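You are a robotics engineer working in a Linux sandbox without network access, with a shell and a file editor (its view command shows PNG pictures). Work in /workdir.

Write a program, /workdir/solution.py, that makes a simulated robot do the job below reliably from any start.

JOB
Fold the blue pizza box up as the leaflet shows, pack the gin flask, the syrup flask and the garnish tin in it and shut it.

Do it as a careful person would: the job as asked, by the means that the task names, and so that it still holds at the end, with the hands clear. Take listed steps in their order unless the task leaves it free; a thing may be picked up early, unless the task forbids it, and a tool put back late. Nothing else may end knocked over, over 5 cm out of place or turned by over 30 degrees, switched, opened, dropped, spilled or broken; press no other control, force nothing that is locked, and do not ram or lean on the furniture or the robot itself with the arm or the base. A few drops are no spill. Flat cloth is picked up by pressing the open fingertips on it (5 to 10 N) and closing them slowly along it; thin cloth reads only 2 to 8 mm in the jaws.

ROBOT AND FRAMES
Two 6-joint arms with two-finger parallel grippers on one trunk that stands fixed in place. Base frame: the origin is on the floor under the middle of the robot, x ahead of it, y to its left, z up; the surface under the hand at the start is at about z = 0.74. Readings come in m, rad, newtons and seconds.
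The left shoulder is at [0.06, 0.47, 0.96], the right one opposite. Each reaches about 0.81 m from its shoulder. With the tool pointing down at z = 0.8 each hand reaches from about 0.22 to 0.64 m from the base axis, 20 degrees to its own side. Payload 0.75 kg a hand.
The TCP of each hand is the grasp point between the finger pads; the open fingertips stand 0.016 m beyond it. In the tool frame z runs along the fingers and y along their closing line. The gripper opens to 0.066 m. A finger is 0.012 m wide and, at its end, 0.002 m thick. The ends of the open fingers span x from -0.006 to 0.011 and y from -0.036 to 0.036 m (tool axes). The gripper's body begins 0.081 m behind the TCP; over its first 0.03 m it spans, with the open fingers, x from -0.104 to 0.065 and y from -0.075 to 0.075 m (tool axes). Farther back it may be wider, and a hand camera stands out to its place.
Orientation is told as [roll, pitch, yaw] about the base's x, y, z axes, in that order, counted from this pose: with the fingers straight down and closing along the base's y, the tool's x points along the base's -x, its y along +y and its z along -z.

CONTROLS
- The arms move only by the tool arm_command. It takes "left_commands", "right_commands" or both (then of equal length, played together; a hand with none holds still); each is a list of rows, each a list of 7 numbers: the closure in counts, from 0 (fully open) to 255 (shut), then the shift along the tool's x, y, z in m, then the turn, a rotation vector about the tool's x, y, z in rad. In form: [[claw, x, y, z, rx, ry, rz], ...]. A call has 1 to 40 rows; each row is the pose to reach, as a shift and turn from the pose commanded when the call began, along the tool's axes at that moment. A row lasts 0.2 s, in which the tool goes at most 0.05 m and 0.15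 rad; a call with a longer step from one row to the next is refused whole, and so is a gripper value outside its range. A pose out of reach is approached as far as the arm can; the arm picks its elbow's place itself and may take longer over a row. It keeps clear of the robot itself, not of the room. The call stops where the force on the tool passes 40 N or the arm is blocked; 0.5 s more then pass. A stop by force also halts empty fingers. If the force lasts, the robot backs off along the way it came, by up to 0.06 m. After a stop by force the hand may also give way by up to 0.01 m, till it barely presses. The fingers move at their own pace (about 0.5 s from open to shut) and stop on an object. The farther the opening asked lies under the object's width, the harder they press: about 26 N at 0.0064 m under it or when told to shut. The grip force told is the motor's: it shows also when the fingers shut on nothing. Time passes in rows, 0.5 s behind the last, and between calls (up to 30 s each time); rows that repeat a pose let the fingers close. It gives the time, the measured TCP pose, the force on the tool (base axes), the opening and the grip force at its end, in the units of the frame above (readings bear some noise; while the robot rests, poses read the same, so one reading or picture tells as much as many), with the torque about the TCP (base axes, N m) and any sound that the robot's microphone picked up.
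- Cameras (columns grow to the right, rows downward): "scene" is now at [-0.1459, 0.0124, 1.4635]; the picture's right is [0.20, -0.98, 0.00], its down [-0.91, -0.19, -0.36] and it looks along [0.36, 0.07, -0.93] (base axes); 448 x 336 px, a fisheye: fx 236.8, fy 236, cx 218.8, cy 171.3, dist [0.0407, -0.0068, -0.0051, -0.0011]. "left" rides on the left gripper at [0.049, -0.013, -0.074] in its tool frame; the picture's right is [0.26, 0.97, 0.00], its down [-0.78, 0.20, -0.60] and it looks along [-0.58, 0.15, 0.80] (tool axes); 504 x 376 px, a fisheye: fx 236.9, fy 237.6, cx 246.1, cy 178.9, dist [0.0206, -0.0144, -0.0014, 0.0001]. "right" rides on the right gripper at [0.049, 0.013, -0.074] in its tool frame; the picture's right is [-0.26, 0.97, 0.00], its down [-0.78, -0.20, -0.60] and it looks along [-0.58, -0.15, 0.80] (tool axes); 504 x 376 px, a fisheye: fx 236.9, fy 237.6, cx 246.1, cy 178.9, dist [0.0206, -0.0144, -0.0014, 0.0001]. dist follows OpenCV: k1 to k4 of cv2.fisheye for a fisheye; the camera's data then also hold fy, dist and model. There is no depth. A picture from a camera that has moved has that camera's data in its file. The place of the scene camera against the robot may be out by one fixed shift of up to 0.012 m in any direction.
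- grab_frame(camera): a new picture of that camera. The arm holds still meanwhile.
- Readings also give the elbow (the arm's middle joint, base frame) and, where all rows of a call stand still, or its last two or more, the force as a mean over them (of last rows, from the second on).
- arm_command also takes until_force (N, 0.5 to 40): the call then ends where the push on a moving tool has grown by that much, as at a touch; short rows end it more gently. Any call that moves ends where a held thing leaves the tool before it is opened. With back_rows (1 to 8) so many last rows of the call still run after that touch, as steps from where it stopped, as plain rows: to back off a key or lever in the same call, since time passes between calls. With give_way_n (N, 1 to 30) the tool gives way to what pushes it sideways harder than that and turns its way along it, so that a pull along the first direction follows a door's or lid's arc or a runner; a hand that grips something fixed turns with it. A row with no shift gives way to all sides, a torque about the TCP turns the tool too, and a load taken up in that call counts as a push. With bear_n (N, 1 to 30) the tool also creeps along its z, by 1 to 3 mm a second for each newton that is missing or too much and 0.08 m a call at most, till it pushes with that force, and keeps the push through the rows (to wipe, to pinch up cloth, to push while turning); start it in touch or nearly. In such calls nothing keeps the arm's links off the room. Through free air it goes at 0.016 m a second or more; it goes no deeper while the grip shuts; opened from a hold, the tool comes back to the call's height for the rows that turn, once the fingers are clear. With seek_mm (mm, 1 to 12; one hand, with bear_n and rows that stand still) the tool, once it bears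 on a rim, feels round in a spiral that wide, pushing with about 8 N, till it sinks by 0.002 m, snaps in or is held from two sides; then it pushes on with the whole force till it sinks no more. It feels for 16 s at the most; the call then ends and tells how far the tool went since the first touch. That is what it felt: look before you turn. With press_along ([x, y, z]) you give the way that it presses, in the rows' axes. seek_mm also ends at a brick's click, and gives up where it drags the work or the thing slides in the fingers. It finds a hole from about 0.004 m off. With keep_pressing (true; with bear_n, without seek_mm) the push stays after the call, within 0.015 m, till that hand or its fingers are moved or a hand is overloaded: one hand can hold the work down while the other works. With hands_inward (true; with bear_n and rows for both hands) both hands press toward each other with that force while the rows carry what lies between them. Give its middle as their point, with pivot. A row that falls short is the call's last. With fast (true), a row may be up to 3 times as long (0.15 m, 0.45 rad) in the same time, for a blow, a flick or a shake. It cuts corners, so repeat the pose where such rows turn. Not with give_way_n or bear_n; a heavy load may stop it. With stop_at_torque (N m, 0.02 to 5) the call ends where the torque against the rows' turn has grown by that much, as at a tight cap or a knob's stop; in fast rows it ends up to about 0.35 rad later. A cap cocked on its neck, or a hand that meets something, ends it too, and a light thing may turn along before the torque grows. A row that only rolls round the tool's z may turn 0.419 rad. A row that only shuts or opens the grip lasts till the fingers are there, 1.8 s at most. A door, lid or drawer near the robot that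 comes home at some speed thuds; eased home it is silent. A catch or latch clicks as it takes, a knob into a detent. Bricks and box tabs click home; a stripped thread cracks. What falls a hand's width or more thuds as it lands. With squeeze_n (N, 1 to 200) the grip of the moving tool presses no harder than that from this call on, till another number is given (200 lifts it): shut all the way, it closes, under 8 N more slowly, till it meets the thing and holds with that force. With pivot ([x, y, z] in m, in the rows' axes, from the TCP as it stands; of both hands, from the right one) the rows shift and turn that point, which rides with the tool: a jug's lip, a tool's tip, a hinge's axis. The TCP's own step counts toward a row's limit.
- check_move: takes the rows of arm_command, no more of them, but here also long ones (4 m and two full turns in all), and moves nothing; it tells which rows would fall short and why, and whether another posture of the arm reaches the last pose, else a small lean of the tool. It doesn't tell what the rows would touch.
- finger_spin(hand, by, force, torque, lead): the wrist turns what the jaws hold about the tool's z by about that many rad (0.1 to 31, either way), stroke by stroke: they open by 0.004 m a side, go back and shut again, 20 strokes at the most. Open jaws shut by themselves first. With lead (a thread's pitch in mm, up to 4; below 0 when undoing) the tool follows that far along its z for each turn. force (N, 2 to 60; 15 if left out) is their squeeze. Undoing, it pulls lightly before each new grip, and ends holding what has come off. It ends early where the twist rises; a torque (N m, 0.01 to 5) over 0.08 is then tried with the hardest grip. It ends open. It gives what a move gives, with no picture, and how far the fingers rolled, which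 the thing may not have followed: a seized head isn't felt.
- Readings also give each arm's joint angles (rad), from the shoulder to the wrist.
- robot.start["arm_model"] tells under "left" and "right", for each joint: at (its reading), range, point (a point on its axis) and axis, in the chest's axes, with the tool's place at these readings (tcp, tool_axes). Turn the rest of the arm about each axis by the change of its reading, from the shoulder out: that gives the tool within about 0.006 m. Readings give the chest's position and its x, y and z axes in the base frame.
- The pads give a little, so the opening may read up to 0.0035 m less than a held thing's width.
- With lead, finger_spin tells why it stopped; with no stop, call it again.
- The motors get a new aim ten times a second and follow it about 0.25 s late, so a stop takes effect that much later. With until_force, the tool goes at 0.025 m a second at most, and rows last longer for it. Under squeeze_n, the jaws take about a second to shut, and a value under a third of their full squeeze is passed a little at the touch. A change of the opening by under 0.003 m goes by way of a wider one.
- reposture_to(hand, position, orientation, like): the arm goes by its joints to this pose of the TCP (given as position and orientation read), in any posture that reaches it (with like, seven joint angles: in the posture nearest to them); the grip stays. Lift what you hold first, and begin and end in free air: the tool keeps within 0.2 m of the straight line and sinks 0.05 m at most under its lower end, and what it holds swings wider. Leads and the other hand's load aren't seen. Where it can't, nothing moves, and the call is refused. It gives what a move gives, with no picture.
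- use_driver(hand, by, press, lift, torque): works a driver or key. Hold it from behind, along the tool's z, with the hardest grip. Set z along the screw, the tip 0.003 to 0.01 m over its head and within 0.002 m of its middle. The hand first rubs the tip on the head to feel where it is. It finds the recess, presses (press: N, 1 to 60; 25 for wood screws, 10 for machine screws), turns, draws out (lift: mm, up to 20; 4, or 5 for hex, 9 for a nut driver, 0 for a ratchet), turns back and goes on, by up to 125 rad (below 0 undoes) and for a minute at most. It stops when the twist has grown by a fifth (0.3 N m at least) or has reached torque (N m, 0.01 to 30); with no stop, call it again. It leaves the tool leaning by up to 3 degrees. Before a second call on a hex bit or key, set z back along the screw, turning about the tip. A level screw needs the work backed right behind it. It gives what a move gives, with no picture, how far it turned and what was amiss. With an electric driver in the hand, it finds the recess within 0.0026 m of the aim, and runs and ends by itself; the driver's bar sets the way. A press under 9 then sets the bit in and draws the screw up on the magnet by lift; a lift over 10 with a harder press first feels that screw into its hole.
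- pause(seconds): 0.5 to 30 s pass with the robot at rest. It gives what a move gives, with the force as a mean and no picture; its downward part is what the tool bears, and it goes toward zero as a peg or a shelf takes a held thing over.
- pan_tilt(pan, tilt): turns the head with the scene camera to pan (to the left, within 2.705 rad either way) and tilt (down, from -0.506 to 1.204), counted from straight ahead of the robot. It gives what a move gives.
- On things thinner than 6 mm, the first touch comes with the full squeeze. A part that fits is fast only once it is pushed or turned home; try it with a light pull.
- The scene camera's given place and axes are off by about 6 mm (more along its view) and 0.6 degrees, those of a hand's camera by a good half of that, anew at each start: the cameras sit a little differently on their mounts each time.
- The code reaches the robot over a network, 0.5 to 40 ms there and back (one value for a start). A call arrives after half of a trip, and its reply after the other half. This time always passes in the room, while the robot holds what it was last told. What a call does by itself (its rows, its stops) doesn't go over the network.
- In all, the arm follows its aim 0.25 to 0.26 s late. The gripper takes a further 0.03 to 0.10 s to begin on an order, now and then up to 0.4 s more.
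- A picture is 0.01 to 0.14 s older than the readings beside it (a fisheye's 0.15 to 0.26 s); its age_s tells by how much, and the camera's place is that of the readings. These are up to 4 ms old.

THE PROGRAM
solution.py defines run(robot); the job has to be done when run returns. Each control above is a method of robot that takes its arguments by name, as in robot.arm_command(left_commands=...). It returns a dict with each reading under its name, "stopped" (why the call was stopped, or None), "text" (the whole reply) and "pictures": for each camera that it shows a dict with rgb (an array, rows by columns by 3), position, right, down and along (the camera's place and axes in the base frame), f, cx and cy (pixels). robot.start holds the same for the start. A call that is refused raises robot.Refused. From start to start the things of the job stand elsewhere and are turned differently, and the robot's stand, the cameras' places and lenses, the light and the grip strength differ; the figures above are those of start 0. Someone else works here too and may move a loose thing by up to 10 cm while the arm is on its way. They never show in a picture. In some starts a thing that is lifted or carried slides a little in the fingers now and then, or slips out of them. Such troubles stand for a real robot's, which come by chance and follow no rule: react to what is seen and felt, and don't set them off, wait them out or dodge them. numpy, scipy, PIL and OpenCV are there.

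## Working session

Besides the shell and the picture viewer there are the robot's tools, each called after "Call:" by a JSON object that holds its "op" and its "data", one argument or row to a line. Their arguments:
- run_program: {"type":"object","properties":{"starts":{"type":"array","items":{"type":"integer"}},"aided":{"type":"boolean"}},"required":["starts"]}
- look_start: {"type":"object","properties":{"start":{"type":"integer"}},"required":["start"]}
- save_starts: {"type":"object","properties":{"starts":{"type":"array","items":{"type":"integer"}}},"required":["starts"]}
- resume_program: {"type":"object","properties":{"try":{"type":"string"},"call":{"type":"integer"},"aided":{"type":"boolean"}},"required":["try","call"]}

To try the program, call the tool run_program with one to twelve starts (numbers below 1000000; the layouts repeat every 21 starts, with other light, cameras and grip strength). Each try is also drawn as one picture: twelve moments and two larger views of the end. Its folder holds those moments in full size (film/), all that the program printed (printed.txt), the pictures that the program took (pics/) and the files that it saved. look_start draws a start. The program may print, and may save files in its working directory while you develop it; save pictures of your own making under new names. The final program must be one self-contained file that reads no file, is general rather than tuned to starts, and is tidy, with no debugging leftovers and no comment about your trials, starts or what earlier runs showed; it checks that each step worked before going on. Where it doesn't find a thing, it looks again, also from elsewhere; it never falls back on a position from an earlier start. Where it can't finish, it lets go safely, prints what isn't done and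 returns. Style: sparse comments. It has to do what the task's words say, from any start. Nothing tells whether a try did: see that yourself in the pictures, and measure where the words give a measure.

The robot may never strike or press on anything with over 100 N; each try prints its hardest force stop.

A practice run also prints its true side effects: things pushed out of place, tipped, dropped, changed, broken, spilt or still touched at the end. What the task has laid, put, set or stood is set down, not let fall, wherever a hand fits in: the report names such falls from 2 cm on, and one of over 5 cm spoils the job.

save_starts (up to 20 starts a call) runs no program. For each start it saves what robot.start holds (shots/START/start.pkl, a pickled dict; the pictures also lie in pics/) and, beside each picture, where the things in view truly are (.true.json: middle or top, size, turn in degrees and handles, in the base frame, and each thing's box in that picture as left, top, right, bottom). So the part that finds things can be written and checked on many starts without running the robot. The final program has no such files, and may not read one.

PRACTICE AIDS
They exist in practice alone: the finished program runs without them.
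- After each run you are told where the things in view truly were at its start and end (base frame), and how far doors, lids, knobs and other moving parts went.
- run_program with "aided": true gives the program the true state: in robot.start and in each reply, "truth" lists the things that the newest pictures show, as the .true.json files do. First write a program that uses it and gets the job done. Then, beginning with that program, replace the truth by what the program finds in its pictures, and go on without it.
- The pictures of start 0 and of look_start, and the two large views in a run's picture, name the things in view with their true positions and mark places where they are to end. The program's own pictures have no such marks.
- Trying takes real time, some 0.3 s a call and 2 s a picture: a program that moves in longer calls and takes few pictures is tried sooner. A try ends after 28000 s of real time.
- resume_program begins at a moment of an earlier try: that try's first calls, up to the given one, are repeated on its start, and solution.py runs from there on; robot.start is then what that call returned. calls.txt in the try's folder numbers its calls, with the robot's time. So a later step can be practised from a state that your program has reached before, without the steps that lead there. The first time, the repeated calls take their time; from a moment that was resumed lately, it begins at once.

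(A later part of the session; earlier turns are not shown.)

```bash
cd /workdir && cat lid.py items.py
```

```text
def hold(g, place=LID_PLACE):
    """The left hand takes the tray by its front wall, if it has not, and keeps it at the place."""
    a = g.left
    if g.held is None:
        H = lambda z: hand([0, 93, z], aim(90, 0, 10))
        a.finger(0)
        a.go(g.B @ H(75), 0.045)
        B = g.look(a)
        a.move(B @ H(75), B @ H(24), step=0.012)
        a.pinch(0.005, 0.014)
        g.held = np.linalg.inv(g.B) @ a.want
    g.B = station(place)
    a.move(g.B @ g.held, step=0.008, turn=0.04)
    a.move(a.want, push=(0, 0, -4))
    a.rest()


def release(g):
    if g.held is not None:
        g.left.jaws(0.03)
        g.left.rise(0.06)
        g.held = None


def swung(yaw):
    """The lid's working place, turned about the middle of the front wall."""
    x, y, _ = LID_PLACE
    return x + 0.093 * sin(yaw), y + 0.093 * (1 - cos(yaw)), yaw


def fold_back(g):
    """The left hand tips the tray to lift the lid's end; the right forks the lid there and swings it up."""
    a, holder = g.right, g.left
    g.park(a)
    hold(g)
    B, flat = g.B, holder.want
    tipped = lambda t: B @ twist([0, 0, 0, -D(t), 0, 0], [0, 0.098, 0]) @ np.linalg.inv(B) @ flat
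    arc = lambda t, r=196: B @ hand([0, -96.5 - r * cos(t), r * sin(t)], axes([0, sin(t - 14), cos(t - 14)], [0, cos(t - 14), -sin(t - 14)]), -33)
    a.finger(-33)
    a.go(pose([0, -0.11, 0.02]) @ arc(25), OPEN)
    more = max(0, 18 - 0.6 * g.angles['back'])
    holder.move(tipped(more / 2), tipped(more), turn=0.05)
    a.move(arc(25), step=0.015)
    holder.move(tipped(more / 2), tipped(-4), turn=0.05)
    holder.move(holder.want, push=(0, 0, -4))
    holder.rest()
    g.expect({'back': 35}, {'back': 15}, {'back': 0}, doubt=6)
    g.doubt['lid'] = 3
    a.move(*map(arc, (32, 40, 50, 60, 70, 80, 90, 97)), step=0.015)
    g.pause(8)
    a.move(*map(arc, (85, 70, 55, 38)), arc(38, 310), step=0.025)
    g.look(a, needed=False)
    g.watch()


def fold_wing(g, s):
    """Turns the wing in a loose fork, so that the lid is left free."""
    a, part = g.right, ('wing', s)
    hold(g, swung(-3 if s > 0 else 10))
    z = np.array([-s * sin(12), cos(12), 0])
    R = axes([0, 0, 1], z)
    P = lambda t, slack=0, out=0: B @ panel_frames({**g.angles, part: t})[part] @ hand([112 * s, -313, 1.5] + (20 - out) * z, R @ Rz(-s * D(slack)))
    B, t0 = g.B, g.angles[part]
    a.finger(0)
    a.go(up(0.035) @ P(t0, 0, 60), 0.05)
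    a.settle(up(0.035) @ P(t0, 0, 45))
    B, t0 = g.look(a), g.angles[part]
    a.move(P(t0, 0, 45), P(t0), step=0.012)
    a.jaws(0.009, 3)
    g.expect({part: 56}, {part: 28}, {part: t0})
    a.move(*[P(t, 21) for t in np.linspace(t0, 105, 9)], turn=0.08)
    g.pause(5)
    a.move(P(90, 21), P(75, 21), P(60, 5), turn=0.12)
    a.jaws(0.03)
    a.move(P(60, 0, 60), step=0.015)
    a.move(up(0.02) @ P(60, 0, 75), opening=OPEN)
    g.look(a)


def fold_flap(g):
    a = g.right
    hold(g)
    P = lambda t, out=0: B @ panel_frames({**g.angles, 'flap': t})['flap'] @ hand([0, -352 - out, 1.5], axes([0, 0, 1], [0, 1, 0]))
    B, t0 = g.B, g.angles['flap']
    a.finger(0)
    a.go(up(0.035) @ P(t0, 55), OPEN)
    a.settle(up(0.035) @ P(t0, 40))
    B, t0 = g.look(a), g.angles['flap']
    a.move(P(t0, 40), P(t0), step=0.012)
    a.pinch()
    g.expect({'flap': 72}, {'flap': 35}, {'flap': t0})
    a.move(*map(P, np.linspace(t0, 124, 11)[1:]), turn=0.08)
    g.pause(10)
    a.move(P(110), P(95), P(75), turn=0.12)
    a.jaws(0.03)
    a.move(P(75, 45), step=0.015)
    g.watch()


def flatten_flap(g):
    """Squeezes the flap flat onto the lid, so that it stays past the right angle and finds its own way in."""
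    a = g.right
    hold(g)
    lid = lambda: B @ panel_frames(g.angles)['lid']
    P = lambda s, z, width, tilt=0: lid() @ hand([0, -330.8 + s, z], axes([0, -sin(tilt), cos(tilt)], [0, cos(tilt), sin(tilt)]), -width / 2)
    B = g.B
    a.finger(-33)
    a.go(P(-50, -15, 66, 20), OPEN)
    a.settle(P(-30, -15, 66, 20))
    B = g.look(a, needed=False)
    a.move(P(-30, -15, 66, 20), P(10, -15, 66, 20), P(10, 3, 66, 20), step=0.01)
    a.finger(-17)
    g.expect({'flap': 104}, {'flap': 72})
    a.move(P(3, 3, 48, 20), P(3, 3, 34, 20), opening=[0.048, 0.034], step=0.005, hold=2)
    a.move(P(20, 3, 34, 15), P(35, 3, 34, 8), P(50, 3, 34, 3), step=0.005, push=lid()[:3, 1] * 5)
    a.finger(-5)
    a.move(P(50, 3, 26), P(50, 3, 18), P(50, 3, 10), opening=[0.026, 0.018, 0.008], step=0.004, hold=2)
    g.pause(10)
    a.finger(-33)
    a.move(P(50, -5, 66), opening=OPEN, step=0.008, hold=2)
    a.move(P(-30, -8, 66), P(-50, -8, 66), step=0.02)
    g.look(a, needed=False)


def lid_angles(t):
    bend = np.clip((t - 36) / 7, 0, 6)
    return {'back': min(90, t - bend), 'lid': max(bend, t - 90)}


def corner(t, x, s=1, off=0):
    """One finger behind the lid, opened by t in all, and the other outside its wing at x."""
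    F = panel_frames(lid_angles(t))['lid']
    e = np.interp(t, (36, 90, 120, 180), (5, 15, 32, 50)) if s > 0 else 92
    R = axes(F[:3, :3] @ [-60.2, 0, -27 * s], [0, cos(e), -sin(e)])
    return hand(apply(F, np.array([s * (x - 60), -267.6 + 20 * (s < 0), -off - 1]) / 1000) * 1000, R, 33 * s)


def opened(g):
    return g.angles['back'] + g.angles['lid']


def shut(g):
    """Swings the lid over, squeezes both wings in between the walls and presses the lid home."""
    a, b = g.right, g.left
    if not is_at(g, LID_PLACE, 0.012, 4):
        hold(g)
        release(g)
    stopper = lambda y, z: hand([25, y, z], axes([1, 0, 0], [0, -cos(40), -sin(40)]))
    b.finger(0)
    b.go(g.B @ stopper(150, 80), OPEN)
    b.settle(g.B @ stopper(125, 50))
    B = g.look(b)
    b.move(B @ stopper(108, 36), B @ stopper(99, 36), step=0.005)
    b.rest()
    t0 = opened(g)
    a.finger(33)
    a.go(pose([0, -0.1, 0.01]) @ g.B @ corner(t0, 116, off=15), OPEN)
    A = g.B
    a.move(A @ corner(t0, 116, off=15), step=0.015)
    g.expect(lid_angles(124), lid_angles(100), lid_angles(65), lid_angles(t0), doubt=5)
    a.move(*[A @ corner(t, 116) for t in np.linspace(t0 + 5, 128, 8)], step=0.015)
    g.pause(5)
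    b.move(B @ stopper(115, 38), B @ stopper(140, 90), step=0.01)
    b.finger(-33)
    T = up(0.08) @ g.B @ corner(124, 125, -1, 5)
    b.go(pose([0, 0.06, 0]) @ T)
    b.move(T)
    B, t0 = g.look(b), opened(g)
    if t0 < 112:
        raise Failed('the lid did not come over')
    A = A @ pose((corner(128, 116) - corner(t0, 116))[:3, 3] * [0, 1, 1])
    b.settle(up(0.02) @ B @ corner(t0, 125, -1))
    b.move(B @ corner(t0, 125, -1), step=0.008)

    def both(way, x, inward, on, step):
        F = lambda s: B[:3, :3] @ [-s * inward, on * cos(way[0]), -on * sin(way[0])]
        together({a: ([A @ corner(t, x) for t in way], F(1)), b: ([B @ corner(t, x, -1) for t in way], F(-1))}, step)

    both([t0], 104, 1, 0.5, 0.004)
    both([t0], 76, 10, 0.5, 0.004)
    both(np.linspace(t0, 143, 5)[1:], 76, 10, 2, 0.005)
    both([143], 104, 0, 0, 0.008)
    b.rise(0.08)
    g.expect({**lid_angles(143), ('wing', 1): 88, ('wing', -1): 88}, doubt=5)
    b.go(g.B @ hand([0, 170, 130], aim(0, 0, 20)))
    g.look(b, needed=False)
    a.move(*[A @ corner(t, 104) for t in (153, 160, 166, 171)], step=0.008, push=(0, 0, -4))
    a.move(A @ corner(176, 104), A @ corner(180, 108), push=(0, 0, -14), step=0.005)
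    g.pause(10)
    a.rise(0.08)
    g.expect(lid_angles(179), lid_angles(165), lid_angles(145), doubt=5)
    g.look(b)
    g.park()


WIDTH = {'garnish tin': 0.048, 'gin flask': 0.04, 'syrup flask': 0.04}


def grasps(name):
    """Ways to take the item, in its own frame, each with what it costs."""
    tin = 'tin' in name
    turns = [(t, 0) for t in range(0, 360, 15)] if tin else itertools.product((0, 180), (0, -12, 12, -24, 24))
    for (turn, skew), pitch, roll in itertools.product(turns, range(-40, 51, 10), (0, -12, 12)):
        G = hand([0, 0 if tin else -11, 8 + 3 * abs(sin(pitch)) + 30 * abs(sin(roll))], aim(turn + skew, roll, pitch))
        yield (pitch / 20) ** 2 + (roll / 5) ** 2 + (skew / 6) ** 2, G, not skew and not roll


def plan_carry(g, name, goals, arms, exact):
    """The cheapest hand, grasp and goal; goals are costs with poses."""
    H, best = cv2.dilate(g.heights(name), np.ones((3, 3))), (math.inf, None)

    def cost(a, T, opening):
        total = effort(a.h, T)
        if total < math.inf and effort(a.h, T @ up(-0.08)) < math.inf and min(clearance(H, T @ up(-d), opening) for d in (0, 0.02, 0.04, 0.08)) > 0:
            return total
        return math.inf

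    picks = [(c + cost(a, g.items[name] @ G, OPEN), a, G) for c, G, square in grasps(name) for a in arms if square or not exact]
    for c, a, G in sorted(picks, key=lambda p: p[0])[:80]:
        for more, goal in goals:
            if c + more < best[0]:
                best = min(best, (c + more + cost(a, goal @ G, WIDTH[name] + 0.006), (a, G, goal)), key=lambda b: b[0])
    return best[1]


def spot(g, a, name):
    """Finds the item again from the hand above it; tells whether it lay as was thought."""
    cam, was = a.camera(), g.items[name]
    found = find_items(cam, g.table & near(was[:3, 3], 0.14))
    if name not in found:
        raise Failed('the %s is not where it was' % name)
    T = pose(found[name][:3, 3], was[:3, :3] if 'tin' in name else found[name][:3, :3])
    g.items[name] = fit_item(cam, name, T)
    d, turn = apart(was, g.items[name])
    return d < 0.02 and turn < D(15)


def carry(g, name, goals, arms, into_box=False):
    """Takes the item to the best goal that a hand can serve; tells whether there was one."""
    for _ in range(3):
        way = plan_carry(g, name, goals, arms, into_box)
        if way is None:
            return False
        a, G, goal = way
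        g.park(*{g.left, g.right} - {a})
        a.finger(0)
        a.go(g.items[name] @ G @ up(-0.08), OPEN)
        if spot(g, a, name):
            break
    T, B = g.items[name] @ G, g.B
    a.settle(T @ up(-0.035))
    a.move(T, step=0.006)
    a.pinch(WIDTH[name] - 0.007, WIDTH[name] + 0.012)
    width, was = a.opening(), g.items.pop(name)
    try:
        a.rise(0.04)
        a.go(goal @ G @ up(-0.075 if into_box else -0.04), clear=0.07 if into_box else 0.04)
        if abs(a.opening() - width) > 0.01:
            raise Failed('the %s slipped from the fingers' % name)
        if into_box:
            goal = g.look(a, loaded=True) @ np.linalg.inv(B) @ goal
    except Failed:
        if abs(a.opening() - width) < 0.01:
            set_down(a, was @ G, name)
        raise
    set_down(a, goal @ G, name)
    g.items[name] = pose([*goal[:2, 3], TABLE], goal[:3, :3])
    spot(g, a, name)
    return True


def set_down(a, T, name):
    if apart(a.want, T)[0] > 0.1:
        a.go(T @ up(-0.06), clear=0.07)
    a.settle(T @ up(-0.035))
    a.move(T, step=0.005, push=(0, 0, -4))
    a.jaws(WIDTH[name] + 0.006, 3)
    a.move(T @ up(-0.045), T @ up(-0.085), opening=[None, OPEN], step=0.012)


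def workspace(g):
    """Where the box and the finger that lifts its front will pass."""
    if g.angles['front'] > 80:
        return paint([P for B in (g.B, station(LID_PLACE)) for P in box_shapes(B, g.angles)], 0.012)
    folded = {FAR: 90, NEAR: 90}
    shapes = box_shapes(station(FRONT_PLACE), folded) + [footprint([(-35, 0), (5, 0), (5, 232), (-35, 232)], station(FRONT_PLACE))]
    if g.angles[NEAR] < 80:
        shapes += box_shapes(station(NEAR_PLACE), {FAR: 90})
    for k in np.linspace(0, 1, 9) if g.angles[FAR] < 80 else [0]:
        shapes += box_shapes(blend(g.B, station(FLAT), k), g.angles)
    return paint(shapes, 0.01)


def free_places(g, name, taken):
    """Poses on the table, clear of what is taken and of the other items, that the left hand reaches."""
    others = paint([footprint(ITEMS[k], T) for k, T in g.items.items() if k != name], 0.025)
    blocked = np.float32(taken | others | (cv2.erode(np.uint8(g.table), np.ones((7, 7))) == 0))
    reach = np.linalg.norm(GRID - shoulder('left')[:2], axis=2)
    cost = np.linalg.norm(GRID - g.items[name][:2, 3], axis=2) * 8 + (np.maximum(reach - 0.5, 0) / 0.06) ** 2
    out, here = [], planar(0.4, 0, 0)
    for turn in range(0, 360, 30):
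        x, y = cells(here[:3, 3])
        shape = paint([footprint(ITEMS[name], planar(0.4, 0, D(turn)))])[y - 18:y + 19, x - 18:x + 19]
        left = np.where((cv2.filter2D(blocked, -1, np.float32(shape)) < 0.5) & (GRID[..., 0] > 0.27) & (reach < 0.64), cost, math.inf)
        for _ in range(4):
            at = np.unravel_index(left.argmin(), left.shape)
            if left[at] < math.inf:
                out.append((left[at], planar(*GRID[at], D(turn))))
                left[near(GRID[at], 0.04)] = math.inf
    return sorted(out, key=lambda goal: goal[0])


def in_the_way(g):
    taken = workspace(g)
    return [name for name, T in sorted(g.items.items(), reverse=True)
            if (paint([footprint(ITEMS[name], T)]) & taken).sum() > 12 or np.linalg.norm((T[:3, 3] - shoulder('left'))[:2]) > 0.665]


def make_room(g):
    """Sets aside what lies in the box's way or beyond the left hand's reach."""
    for name in in_the_way(g):
        arms, box = (g.left, g.right), paint(box_shapes(g.B, g.angles), 0.015)
        for taken in workspace(g), box, workspace(g):
            if name in in_the_way(g):
                carry(g, name, free_places(g, name, taken), arms)
    g.park()


def berths(g, name):
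    if 'tin' in name:
        return [(0, g.B @ pose([0, -0.053, CARD], Rz(D(turn)))) for turn in range(0, 360, 15)]
    others = [apply(np.linalg.inv(g.B), T[:3, 3])[0] for k, T in g.items.items() if 'flask' in k and k != name and packed(g, k)]
    return [(cost + (x < 0), g.B @ pose([x, y, CARD], Rz(D(turn))))
            for x in (0.031, -0.031) if all(x * other < 0 for other in others) for cost, y, turn in ((0, 0.015, 180), (1.5, 0.021, 0))]


def packed(g, name):
    if name not in g.items:
        return False
    x, y, _ = footprint(ITEMS[name], np.linalg.inv(g.B) @ g.items[name]).T
    return np.abs(x).max() < 0.08 and -0.088 < y.min() and y.max() < 0.074


def pack(g, name):
    release(g)
    g.park(g.right)
    if name not in g.items:
        g.survey()
    if name not in g.items:
        raise Failed('the %s is not to be seen' % name)
    if not carry(g, name, berths(g, name), [g.left], True):
        carry(g, name, free_places(g, name, paint(box_shapes(g.B, g.angles), 0.035)), (g.left, g.right))
```

```bash
cd /workdir && cat model.py see.py
```

```text
from numpy.lib.stride_tricks import sliding_window_view
from scipy.ndimage import gaussian_filter1d, maximum_filter1d
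from scipy.optimize import least_squares


def cos(degrees):
    return math.cos(D(degrees))


def sin(degrees):
    return math.sin(D(degrees))


def pose(p, R=np.eye(3)):
    T = np.eye(4)
    T[:3, :3], T[:3, 3] = R, p
    return T


def apply(T, P):
    return np.asarray(P, float) @ T[:3, :3].T + T[:3, 3]


def mirrored(half):
    return half + [(-x, y) for x, y in half[::-1]]


def make_panels():
    """Panel name -> (parent, hinge point, outward way, outline) of the flat blank, in mm."""
    out = {'base': (None, (0, 0), (0, 1), mirrored([(91.5, -96.5), (91.5, 96.5)]))}
    out['front'] = ('base', (0, 96.5), (0, 1), mirrored([(92.3, 96.5), (92.3, 147.6)]))
    out['top'] = ('front', (0, 147.6), (0, 1), mirrored([(90, 147.6), (90, 154.3)]))
    out['inner'] = ('top', (0, 154.3), (0, 1), mirrored([(88.3, 154.3), (86.3, 202)]))
    out['back'] = ('base', (0, -96.5), (0, -1), mirrored([(91, -147.6), (91, -96.5)]))
    out['lid'] = ('back', (0, -147.6), (0, -1), mirrored([(86.8, -330.8), (86.8, -147.6)]))
    out['flap'] = ('lid', (0, -330.8), (0, -1), mirrored([(69.4, -372), (81.4, -330.8)]))
    wing = [(86.8, -323), (128.7, -305.7), (128.7, -199.5), (119.8, -182), (112.7, -171), (105, -162), (97, -156.5), (86.8, -153)]
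    for s in (1, -1):
        flip = lambda pts: [(s * x, y) for x, y in pts][::s]
        out['side', s] = ('base', (91.5 * s, 0), (s, 0), flip([(91.5, -93.2), (142.8, -93.2), (142.8, 93.2), (91.5, 93.2)]))
        out['wing', s] = ('lid', (86.8 * s, 0), (s, 0), flip(wing))
        for e, top, end in ((1, 141.2, 151.7), (-1, 140.3, 151.0)):
            ear = [(95, 93.2), (top, 93.2), (top, 131.3), (top - 9.7, end), (95, end)]
            out['ear', s, e] = (('side', s), (0, 93.2 * e), (0, e), flip([(x, e * y) for x, y in ear][::e]))
    return out


PANELS = make_panels()
CARD = 0.003


def panel_frames(angles):
    F = {}
    for name, (parent, at, way, _) in PANELS.items():
        if parent is None:
            F[name] = np.eye(4)
            continue
        c, s = cos(angles.get(name, 0)), sin(angles.get(name, 0))
        u, v = way
        R = np.array([[v * v + u * u * c, 0, -u * s], [0, u * u + v * v * c, -v * s], [u * s, v * s, c]])
        o = np.array([at[0] / 1000, at[1] / 1000, CARD / 2])
        F[name] = F[parent] @ pose(o - R @ o, R)
    return F


class Prism:
    """A convex outline (mm, anticlockwise) between two heights, with a shade for each face: 1 coloured, -1 not."""

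    def __init__(self, part, outline, low, high, shades, rims):
        self.part = part
        pts = np.array(outline, float) / 1000
        way = np.roll(pts, -1, 0) - pts
        length = np.linalg.norm(way, axis=1)
        out = np.c_[way[:, 1], -way[:, 0], 0 * length] / length[:, None]
        self.normals = np.vstack([out, [0, 0, 1], [0, 0, -1]]).astype(np.float32)
        self.offsets = np.r_[(out[:, :2] * pts).sum(1), high / 1000, -low / 1000].astype(np.float32)
        self.shades = np.array(shades, np.float32)
        self.corners = np.array([[*p, z / 1000] for p in pts for z in (low, high)])
        marks = [(*(p + w * (k + 0.5) / n), z / 1000, *w / d * 0.003, 0)
                 for z in rims for p, w, d in zip(pts, way, length) for n in [max(1, round(d / 0.003))] for k in range(n)]
        self.marks, self.ways = np.array(marks)[:, :3], np.array(marks)[:, 3:]

    def hit(self, M, eye, rays):
        normals = (self.normals @ M[:3, :3].T).astype(np.float32)
        slope = normals @ rays.T
        t = (self.offsets - normals @ (eye - M[:3, 3]).astype(np.float32))[:, None] / (slope + 1e-9)
        enter = np.where(slope < 0, t, -1)
        near = enter.max(0)
        return np.where((near > 0) & (near < np.where(slope < 0, 9, t).min(0)), near, 9), self.shades[enter.argmax(0)]


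def box_prisms():
    out = []
    for name, (_, _, _, pts) in PANELS.items():
        folds = [v[1:3] for k, v in PANELS.items() if name == v[0] or name == k != 'base']
        folded = lambda a, b: any(np.abs((np.array([a, b]) - at) @ way).max() < 0.5 for at, way in folds)
        out.append(Prism(name, pts, 0, 3, [1 if folded(a, b) else -1 for a, b in zip(pts, pts[1:] + pts[:1])] + [1, 1], [1.5]))
    for x in (-50.5, 50.5):
        out.append(Prism('inner', [(x - 19, 202), (x + 19, 202), (x + 16, 205), (x - 16, 205)], 0, 3, [-1] * 4 + [1, 1], [1.5]))
        out.append(Prism('base', [(x - 17, 86), (x + 17, 86), (x + 17, 90), (x - 17, 90)], 2.9, 3.1, [-1] * 6, [3]))
    return out


BOX = box_prisms()


MOUNT = np.array([[-0.2559, -0.7757, -0.5769], [0.9667, -0.2054, -0.1527], [0.0, -0.5967, 0.8024]])
TIP = [(8.6, 33, 16), (-1.6, 33, 16), (1.95, 8.9, -14.0), (-3.2, 0.0, -16.0)]


def mount_guess(h):
    s = SIDE[h]
    return pose([0.0486, 0.0129 * s, -0.074], MOUNT * [[s, 1, 1], [1, s, s], [s, 1, 1]])


def fit_mount(h, pics):
    """Places the hand's camera in the tool frame so that the open fingertips lie where it sees them."""
    M = mount_guess(h)
    cam = Cam(pics[0])
    cam.p, cam.R = M[:3, 3].copy(), M[:3, :3]
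    g = cv2.GaussianBlur(np.max([np.asarray(p['rgb']).max(2) for p in pics], 0).astype(np.float32), (0, 0), 0.6)
    a, b = np.array(TIP[0]), np.array(TIP[1])
    lines = [(a + TIP[2], a), (a, b), (b, b + TIP[3])]
    P = np.array([u + (v - u) * k for u, v in lines for k in np.linspace(0.12, 0.88, 10)])
    T = np.repeat([v - u for u, v in lines], 10, 0)
    P, T = np.r_[P, P * [1, -1, 1]] / 1000, np.r_[T, T * [1, -1, 1]] * 1e-5
    t = cam.project(P + T) - cam.project(P)
    n = np.c_[-t[:, 1], t[:, 0]] / np.linalg.norm(t, axis=1)[:, None] * np.repeat([1, -1], 30)[:, None]
    grid = np.stack(np.meshgrid(*[np.arange(-10, 10.1, 1.0)] * 2, np.arange(-12, 12.1, 1.5)), -1).reshape(-1, 3) / 1000
    uv = cam.project(P[None] - grid[:, None])
    dark, light = sample(g, uv - 2.5 * n), sample(g, uv + 2.5 * n)
    x = grid[np.clip((light - dark) / (dark + 15), -1, 1.5).mean(1).argmax()]
    s, k = np.arange(-6, 6.01, 0.5), np.arange(len(P))
    uv = cam.project(P - x)
    V = sample(g, uv[:, None] + n[:, None] * s[None, :, None])
    i = np.argmax(V[:, 8:-4] - V[:, 4:-8], 1)
    prof = V[k[:, None], i[:, None] + np.arange(13)]
    lo, hi = prof[:, :2].mean(1), prof[:, -2:].mean(1)
    U = uv + n * (s[i] - 0.25 + 0.5 * np.clip((hi[:, None] - prof) / (hi - lo + 1e-6)[:, None], 0, 1).sum(1))[:, None]
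    ok = hi - lo > 25
    fit = least_squares(lambda x: np.r_[((cam.project(P - x) - U) * n).sum(1)[ok], x / 0.01], x, loss='cauchy', f_scale=0.6, x_scale=0.001)
    M[:3, 3] += fit.x
    return M


FINGERS = [[(-62, -38), (-80, -44), (-190, 35), (-280, 40), (-280, 220), (-85, 220)],
           [(66, -74), (215, -45), (280, -52), (280, 220), (185, 220), (66, -48)]]
STRIP = np.arange(-8, 8.1, 0.5)
TAPER = np.exp(-STRIP ** 2 / 32) / np.exp(-STRIP ** 2 / 32).sum()


def clear_view(cam, name, opening=OPEN, loaded=False):
    """Where the picture shows the room, not the fingers, their load or the lens's rim."""
    mask = np.zeros(cam.rgb.shape[:2], np.uint8)
    cv2.circle(mask, tuple(map(int, cam.c)), 250, 1, -1)
    for finger, way in zip(FINGERS, (1, -1)) if name in SIDE else []:
        P = np.array(finger, float)
        shift = way * (OPEN - opening) * np.outer(1200 + 8 * np.maximum(P[:, 1], 0), [1, -0.22])
        cv2.fillPoly(mask, [np.int32((P + shift) * [SIDE[name], 1] + cam.c)], 0)
    if loaded:
        cv2.ellipse(mask, tuple(map(int, cam.c - [0, 20])), (85, 150), -14 * SIDE[name], 0, 360, 0, -1)
    return mask.astype(np.float32)


def blueness(rgb):
    f = cv2.GaussianBlur(rgb.astype(np.float32), (0, 0), 0.6)
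    return np.clip(5 * (f[..., 2] - f[..., 0]) / (f[..., 2] + f[..., 0] + 16), -1, 1)


def cast(cam, prisms, frames, uv):
    rays = (cam.ray(uv.reshape(-1, 2)) @ cam.R.T).astype(np.float32)
    hits = np.array([(np.full(len(rays), 8.0), -np.ones(len(rays)))] + [p.hit(frames[p.part], cam.p, rays) for p in prisms])
    first = hits[:, 0].argmin(0)
    return [v.reshape(uv.shape[:-1]) for v in (*hits[first, :, np.arange(len(rays))].T, first - 1)]


class Edges:
    """Short lines across the model's visible edges, and how well the picture matches each at each shift."""

    def __init__(self, cam, image, prisms, frames, reach, gap):
        self.cam = cam
        P = np.vstack([apply(frames[p.part], p.marks) for p in prisms])
        uv = cam.project(P)
        way = cam.project(np.vstack([apply(frames[p.part], p.marks + p.ways) for p in prisms])) - uv
        length = np.linalg.norm(way, axis=1) + 1e-9
        keep = np.diff(np.floor(np.cumsum(length) / gap), prepend=0) > 0
        keep &= sample(cv2.dilate(cam.view, np.ones((21, 21))), uv[:, None])[:, 0] > 0.5
        i = np.flatnonzero(keep)
        source = np.concatenate([[k] * len(p.marks) for k, p in enumerate(prisms)])
        if len(i):
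            depth, _, first = cast(cam, prisms, frames, uv[i])
            i = i[(depth > np.linalg.norm(P[i] - cam.p, axis=1) - 0.008) | (first == source[i]) & (prisms is BOX)]
        if not len(i):
            raise Failed('the thing is out of view')
        n = np.c_[-way[i, 1], way[i, 0]] / length[i, None]
        T = cast(cam, prisms, frames, uv[i, None] + n[:, None] * STRIP[:, None])[1]
        T = gaussian_filter1d(T, 1.6, axis=1, mode='nearest')
        T -= (T @ TAPER)[:, None]
        power = T ** 2 @ TAPER
        ok = power > min(0.3, power.max())
        i, self.n, T = i[ok], n[ok], T[ok] * TAPER / power[ok, None]
        self.uv = uv[i]
        self.parts = list(dict.fromkeys(p.part for p in prisms))
        self.owner = np.array([self.parts.index(p.part) for p in prisms])[source[i]]
        self.local = np.vstack([p.marks for p in prisms])[i]
        self.shifts = np.arange(-reach, reach + 0.1, 0.5)
        U = self.uv[:, None] + self.n[:, None] * np.arange(-reach - 8, reach + 8.1, 0.5)[:, None]
        seen = sliding_window_view(sample(cam.view, U), len(STRIP), 1)[..., 6:-6].min(2) > 0.9
        match = np.einsum('idk,ik->id', sliding_window_view(sample(image, U), len(STRIP), 1), T)
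        self.seen, self.match = seen, np.clip(match, 0, 1.2) * seen

    def moved(self, frames):
        M = np.array([frames[part] for part in self.parts])[self.owner]
        return ((self.cam.project(np.einsum('nij,nj->ni', M[:, :3, :3], self.local) + M[:, :3, 3]) - self.uv) * self.n).sum(1)

    def at(self, table, d):
        k = np.rint((d - self.shifts[0]) * 2).astype(int)
        return np.where((k >= 0) & (k < table.shape[1]), table[np.arange(len(table)), np.clip(k, 0, table.shape[1] - 1)], 0)

    def climb(self, J, x0, X, blurs):
        """Draws each row of X toward the matching edges near it, against a unit prior."""
        m = self.match
        peaks = np.pad(m[:, 1:-1] * (m[:, 1:-1] >= m[:, 2:]) * (m[:, 1:-1] > m[:, :-2]), ((0, 0), (1, 1))) ** 2
        for blur in blurs:
            G = np.exp(-(self.shifts[:, None] - self.shifts) ** 2 / (2 * blur ** 2))
            mass = peaks @ G
            aim = peaks * self.shifts @ G / (mass + 1e-9)
            for _ in range(3):
                d = (X - x0) @ J.T
                w = self.at(mass / (mass + 0.15), d) / max(blur, 2.0) ** 2
                H = (J.T * w[:, None]) @ J + np.eye(len(x0))
                X = np.linalg.solve(H, ((w * (self.at(aim, d) + J @ x0)) @ J)[..., None])[..., 0]
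        score = self.at(mass, (X - x0) @ J.T).sum(1) - (X ** 2).sum(1)
        return X[score.argmax()], H[score.argmax()]


def fit(cam, image, prisms, frames_at, size, reaches=(45, 20, 8), gap=6):
    """The unit-prior parameters x for which frames_at(x) matches the picture, their covariance and the edges."""
    x, rng = np.zeros(size), np.random.default_rng(0)
    for k, reach in enumerate(reaches):
        edges = Edges(cam, image, prisms, frames_at(x), reach, gap)
        J = np.array([edges.moved(frames_at(x + 0.01 * e)) * 100 for e in np.eye(size)]).T
        X = x + rng.normal(size=(60 if k < len(reaches) - 1 else 1, size)) / (1 + 2 * k)
        X[0] = x
        x, H = edges.climb(J, x, X, [b for b in (10, 6, 3.5, 2, 1.2) if b <= max(2, reach / 4)])
    d = edges.moved(frames_at(x))
    edges.found = np.max([edges.at(edges.match, d + k) for k in (-1, 0, 1)], 0) > 0.3
    edges.shown = edges.at(edges.seen, d) > 0
    return x, np.linalg.inv(H), edges


def planar(x, y, yaw):
    return pose([x, y, TABLE], Rz(yaw))


def twist(v, about):
    R = expR(v[3:])
    return pose(about - R @ about + v[:3], R)


class Sight:
    """The box fitted to one picture: B as this camera sees it, place for the world, angles and their spreads."""

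    def __init__(self, cam, B, angles, free, slack, error, about, **kw):
        scale = np.r_[slack, error, np.radians(list(free.values()))]

        def state(x):
            v = x * scale
            place = pose([v[0], v[1], 0]) @ B @ pose([0, 0, 0], Rz(v[2]))
            return place, twist(v[3:9], about) @ place, {**angles, **{k: angles.get(k, 0) + math.degrees(a) for k, a in zip(free, v[9:])}}

        def frames_at(x):
            _, Bx, ax = state(x)
            return {k: Bx @ F for k, F in panel_frames(ax).items()}

        x, cov, self.edges = fit(cam, blueness(cam.rgb), BOX, frames_at, len(scale), **kw)
        self.place, self.B, self.angles = state(x)
        self.spread = dict(zip(free, np.sqrt(np.diag(cov))[9:] * list(free.values())))
        self.found, self.shown = int(self.edges.found.sum()), int(self.edges.shown.sum())
        self.odd = float(x @ x)
        self.score = 1.5 * self.found - 0.5 * self.shown - self.odd


CELL = 0.003
GRID = np.stack(np.meshgrid(np.arange(0.1, 0.85, CELL), np.arange(-0.75, 0.48, CELL), indexing='ij'), -1)
DISC = [(24 * cos(a), 24 * sin(a)) for a in range(0, 360, 30)]
FLASK = [(19, -46), (19, 22), (9, 28), (9, 46), (-9, 46), (-9, 28), (-19, 22), (-19, -46)]
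ITEMS = {'garnish tin': DISC, 'gin flask': FLASK, 'syrup flask': FLASK}
SOLIDS = {'tin': [Prism(0, DISC, 23, 24, [1] * 14, [24])],
          'flask': [Prism(0, FLASK[:3] + FLASK[5:], 1, 21, [1] * 8, [1, 21]), Prism(0, FLASK[2:6], 3, 19, [1] * 6, [3, 19])]}


def from_above(cam, image, z):
    return sample(image, cam.project(np.dstack([GRID, np.full(GRID.shape[:2], TABLE + z)])))


def cells(P):
    return np.int32(np.rint((np.asarray(P)[..., 1::-1] - GRID[0, 0, ::-1]) / CELL))


def footprint(outline, T):
    return apply(T, np.c_[outline, np.zeros(len(outline))] / 1000)


def paint(shapes, margin=0.0):
    mask = np.zeros(GRID.shape[:2], np.uint8)
    for P in shapes:
        cv2.fillConvexPoly(mask, cv2.convexHull(cells(P)), 1)
    return cv2.distanceTransform(1 - mask, cv2.DIST_L2, 5) * CELL <= margin


def box_shapes(B, angles):
    F = panel_frames(angles)
    return [apply(B @ F[p.part], p.corners) for p in BOX]


def best_match(image, mask, centre, turns, allowed, ring=3):
    """Where, and turned by how much about its centre, the mask fits the image best: x, y, turn and score."""
    c = cells(centre)
    r = int(np.abs(np.argwhere(mask)[:, ::-1] - c).max() * 1.2) + ring + 3
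    best = (0, 0, 0, -9)
    for turn in turns:
        M = cv2.getRotationMatrix2D(tuple(map(float, c)), turn, 1)
        M[:, 2] += r - c
        inner = cv2.warpAffine(mask.astype(np.float32), M, (2 * r + 1, 2 * r + 1))
        rim = cv2.dilate(inner, np.ones((2 * ring + 1,) * 2)) - inner
        score = cv2.filter2D(image, -1, inner / inner.sum() - rim / rim.sum(), borderType=cv2.BORDER_CONSTANT) / 2
        at = np.unravel_index(np.where(allowed, score, -9).argmax(), score.shape)
        best = max(best, (*GRID[at], D(turn), score[at]), key=lambda b: b[3])
    return best


def near(centre, radius):
    return np.linalg.norm(GRID - centre[:2], axis=2) < radius


def tones(cam):
    """How much each pixel looks like wood and like each of the items, from -1 to 1."""
    f = np.log(cv2.GaussianBlur(cam.rgb.astype(np.float32), (0, 0), 0.6) + 8)
    u, v, top = f[..., 1] - f[..., 0], f[..., 2] - f[..., 1], f.max(2)
    warm = (u + v < -0.2) & (top > 4.7) & (np.abs(u - v / 1.9) < 0.15)
    if warm.sum() < 200:
        raise Failed('the table is out of view')
    lime = u - v / 1.9 - np.median((u - v / 1.9)[warm])
    shade = np.median((u + v)[warm])
    fold = lambda *parts: np.clip(np.min(parts, 0), -1, 1).astype(np.float32)
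    flask = fold((lime - 0.17) / 0.12, (-0.05 - v) / 0.1, (top - 3.3) / 0.3)
    pale = fold((u + v - 0.55 * shade) / (-0.25 * shade), (0.22 - u - v) / 0.1, (0.15 - lime) / 0.08, (top - 4.0) / 0.3)
    wood = fold((0.4 * shade - u - v) / 0.05, (0.13 - np.abs(lime)) / 0.05, (top - np.median(top[warm]) + 0.8) / 0.2)
    return {'wood': wood, 'flask': flask, 'green': fold((u - 0.03) / 0.08, flask), 'tin': np.where(top > 4.3, pale, pale * 0.2)}


def table_top(cam):
    wood = cv2.morphologyEx(np.uint8(from_above(cam, tones(cam)['wood'], 0) > 0), cv2.MORPH_OPEN, np.ones((3, 3)))
    _, labels, stats, _ = cv2.connectedComponentsWithStats(wood)
    return paint([GRID[np.isin(labels, 1 + np.flatnonzero(stats[1:, 4] > 0.2 * stats[1:, 4].max()))]])


def leaflet(cam, allowed):
    """What the leaflet hides of the table; its near rim is the leaflet's foot."""
    paper = np.uint8((from_above(cam, tones(cam)['tin'], 0) > 0) & (GRID[..., 0] > 0.45) & allowed)
    _, labels, stats, _ = cv2.connectedComponentsWithStats(cv2.morphologyEx(paper, cv2.MORPH_OPEN, np.ones((3, 3))))
    wide = 1 + np.flatnonzero(stats[1:, 4] > 500)
    return paint([GRID[np.isin(labels, wide)]] if len(wide) else [])


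def find_box(cam, B, angles, turns, radius):
    """The box's most likely places within the radius of B, one for each list of turns."""
    mask = paint([cam.on_plane(cam.project(P), TABLE) for P in box_shapes(B, angles)])
    image = from_above(cam, blueness(cam.rgb), 0)
    found = [best_match(image, mask, B[:3, 3], some, near(B[:3, 3], radius), 6) for some in turns]
    return [pose([x, y, TABLE], Rz(turn) @ B[:3, :3]) for x, y, turn, _ in found]


def find_items(cam, allowed):
    found, here, tone = {}, planar(0.4, 0, 0), tones(cam)
    flasks, green = (from_above(cam, tone[k] * cam.view, 0.014) for k in ('flask', 'green'))
    shape = paint([footprint(FLASK[:2] + FLASK[6:], here), footprint(FLASK[2:6], here)])
    for _ in range(2):
        x, y, turn, score = best_match(flasks, shape, here[:3, 3], range(0, 360, 10), allowed)
        if score > 0.35:
            body = paint([footprint(FLASK, planar(x, y, turn))])
            found.setdefault('gin flask' if green[body].mean() > -0.6 else 'syrup flask', planar(x, y, turn))
            flasks[body] = -1
    x, y, _, score = best_match(from_above(cam, tone['tin'] * cam.view, 0.022), paint([footprint(DISC, here)]), here[:3, 3], [0], allowed, 4)
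    if score > 0.4:
        found['garnish tin'] = planar(x, y, 0)
    return found


def fit_item(cam, name, T):
    kind = name.split()[1]
    state = lambda x: pose([0.005 * x[0], 0.005 * x[1], 0]) @ T @ pose([0, 0, 0], Rz(x[2] * 0.1 * (kind == 'flask')))
    return state(fit(cam, tones(cam)[kind], SOLIDS[kind], lambda x: {0: state(x)}, 3, (20, 8), 3)[0])


def face_points(outline):
    P = np.array(outline, np.float32)
    grid = np.stack(np.meshgrid(*map(np.arange, P.min(0), P.max(0) + 0.1, (2.0, 2.0))), -1).reshape(-1, 2)
    way = np.roll(P, -1, 0) - P
    inside = ((grid[:, None] - P) * (way[:, ::-1] * [-1, 1])).sum(2).min(1) > -1e-3
    return np.c_[grid[inside], np.full(inside.sum(), 3)] / 1000


FACES = {name: face_points(panel[3]) for name, panel in PANELS.items()}
FINGER = np.array([(x, y, 16 - s) for s in (0, 12, 24, 36, 48) for x in (-4 - s / 8, 3.5, 10 + s / 8) for y in (0, 1.5 + 0.31 * s, 3 + 0.62 * s)]) / 1000
BODY = np.array([(x, y, -81) for x in range(-104, 70, 13) for w in [75 if abs(x) < 30 else 30] for y in np.linspace(-w, w, 7)]) / 1000


def box_heights(B, angles):
    F = panel_frames(angles)
    P = np.vstack([apply(B @ F[name], points) for name, points in FACES.items()])
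    H = np.zeros(GRID.shape[:2], np.float32)
    np.maximum.at(H, spots(P), np.float32(P[:, 2] - TABLE))
    return H


def spots(P):
    return tuple(np.clip(cells(P)[:, ::-1], 0, np.array(GRID.shape[:2]) - 1).T)


def clearance(H, T, opening):
    """How far the hand at T stays above the heights H."""
    finger = FINGER + [0, opening / 2, 0]
    P = apply(T, np.vstack([finger, finger * [1, -1, 1], BODY]))
    return (P[:, 2] - TABLE - H[spots(P)]).min()
```

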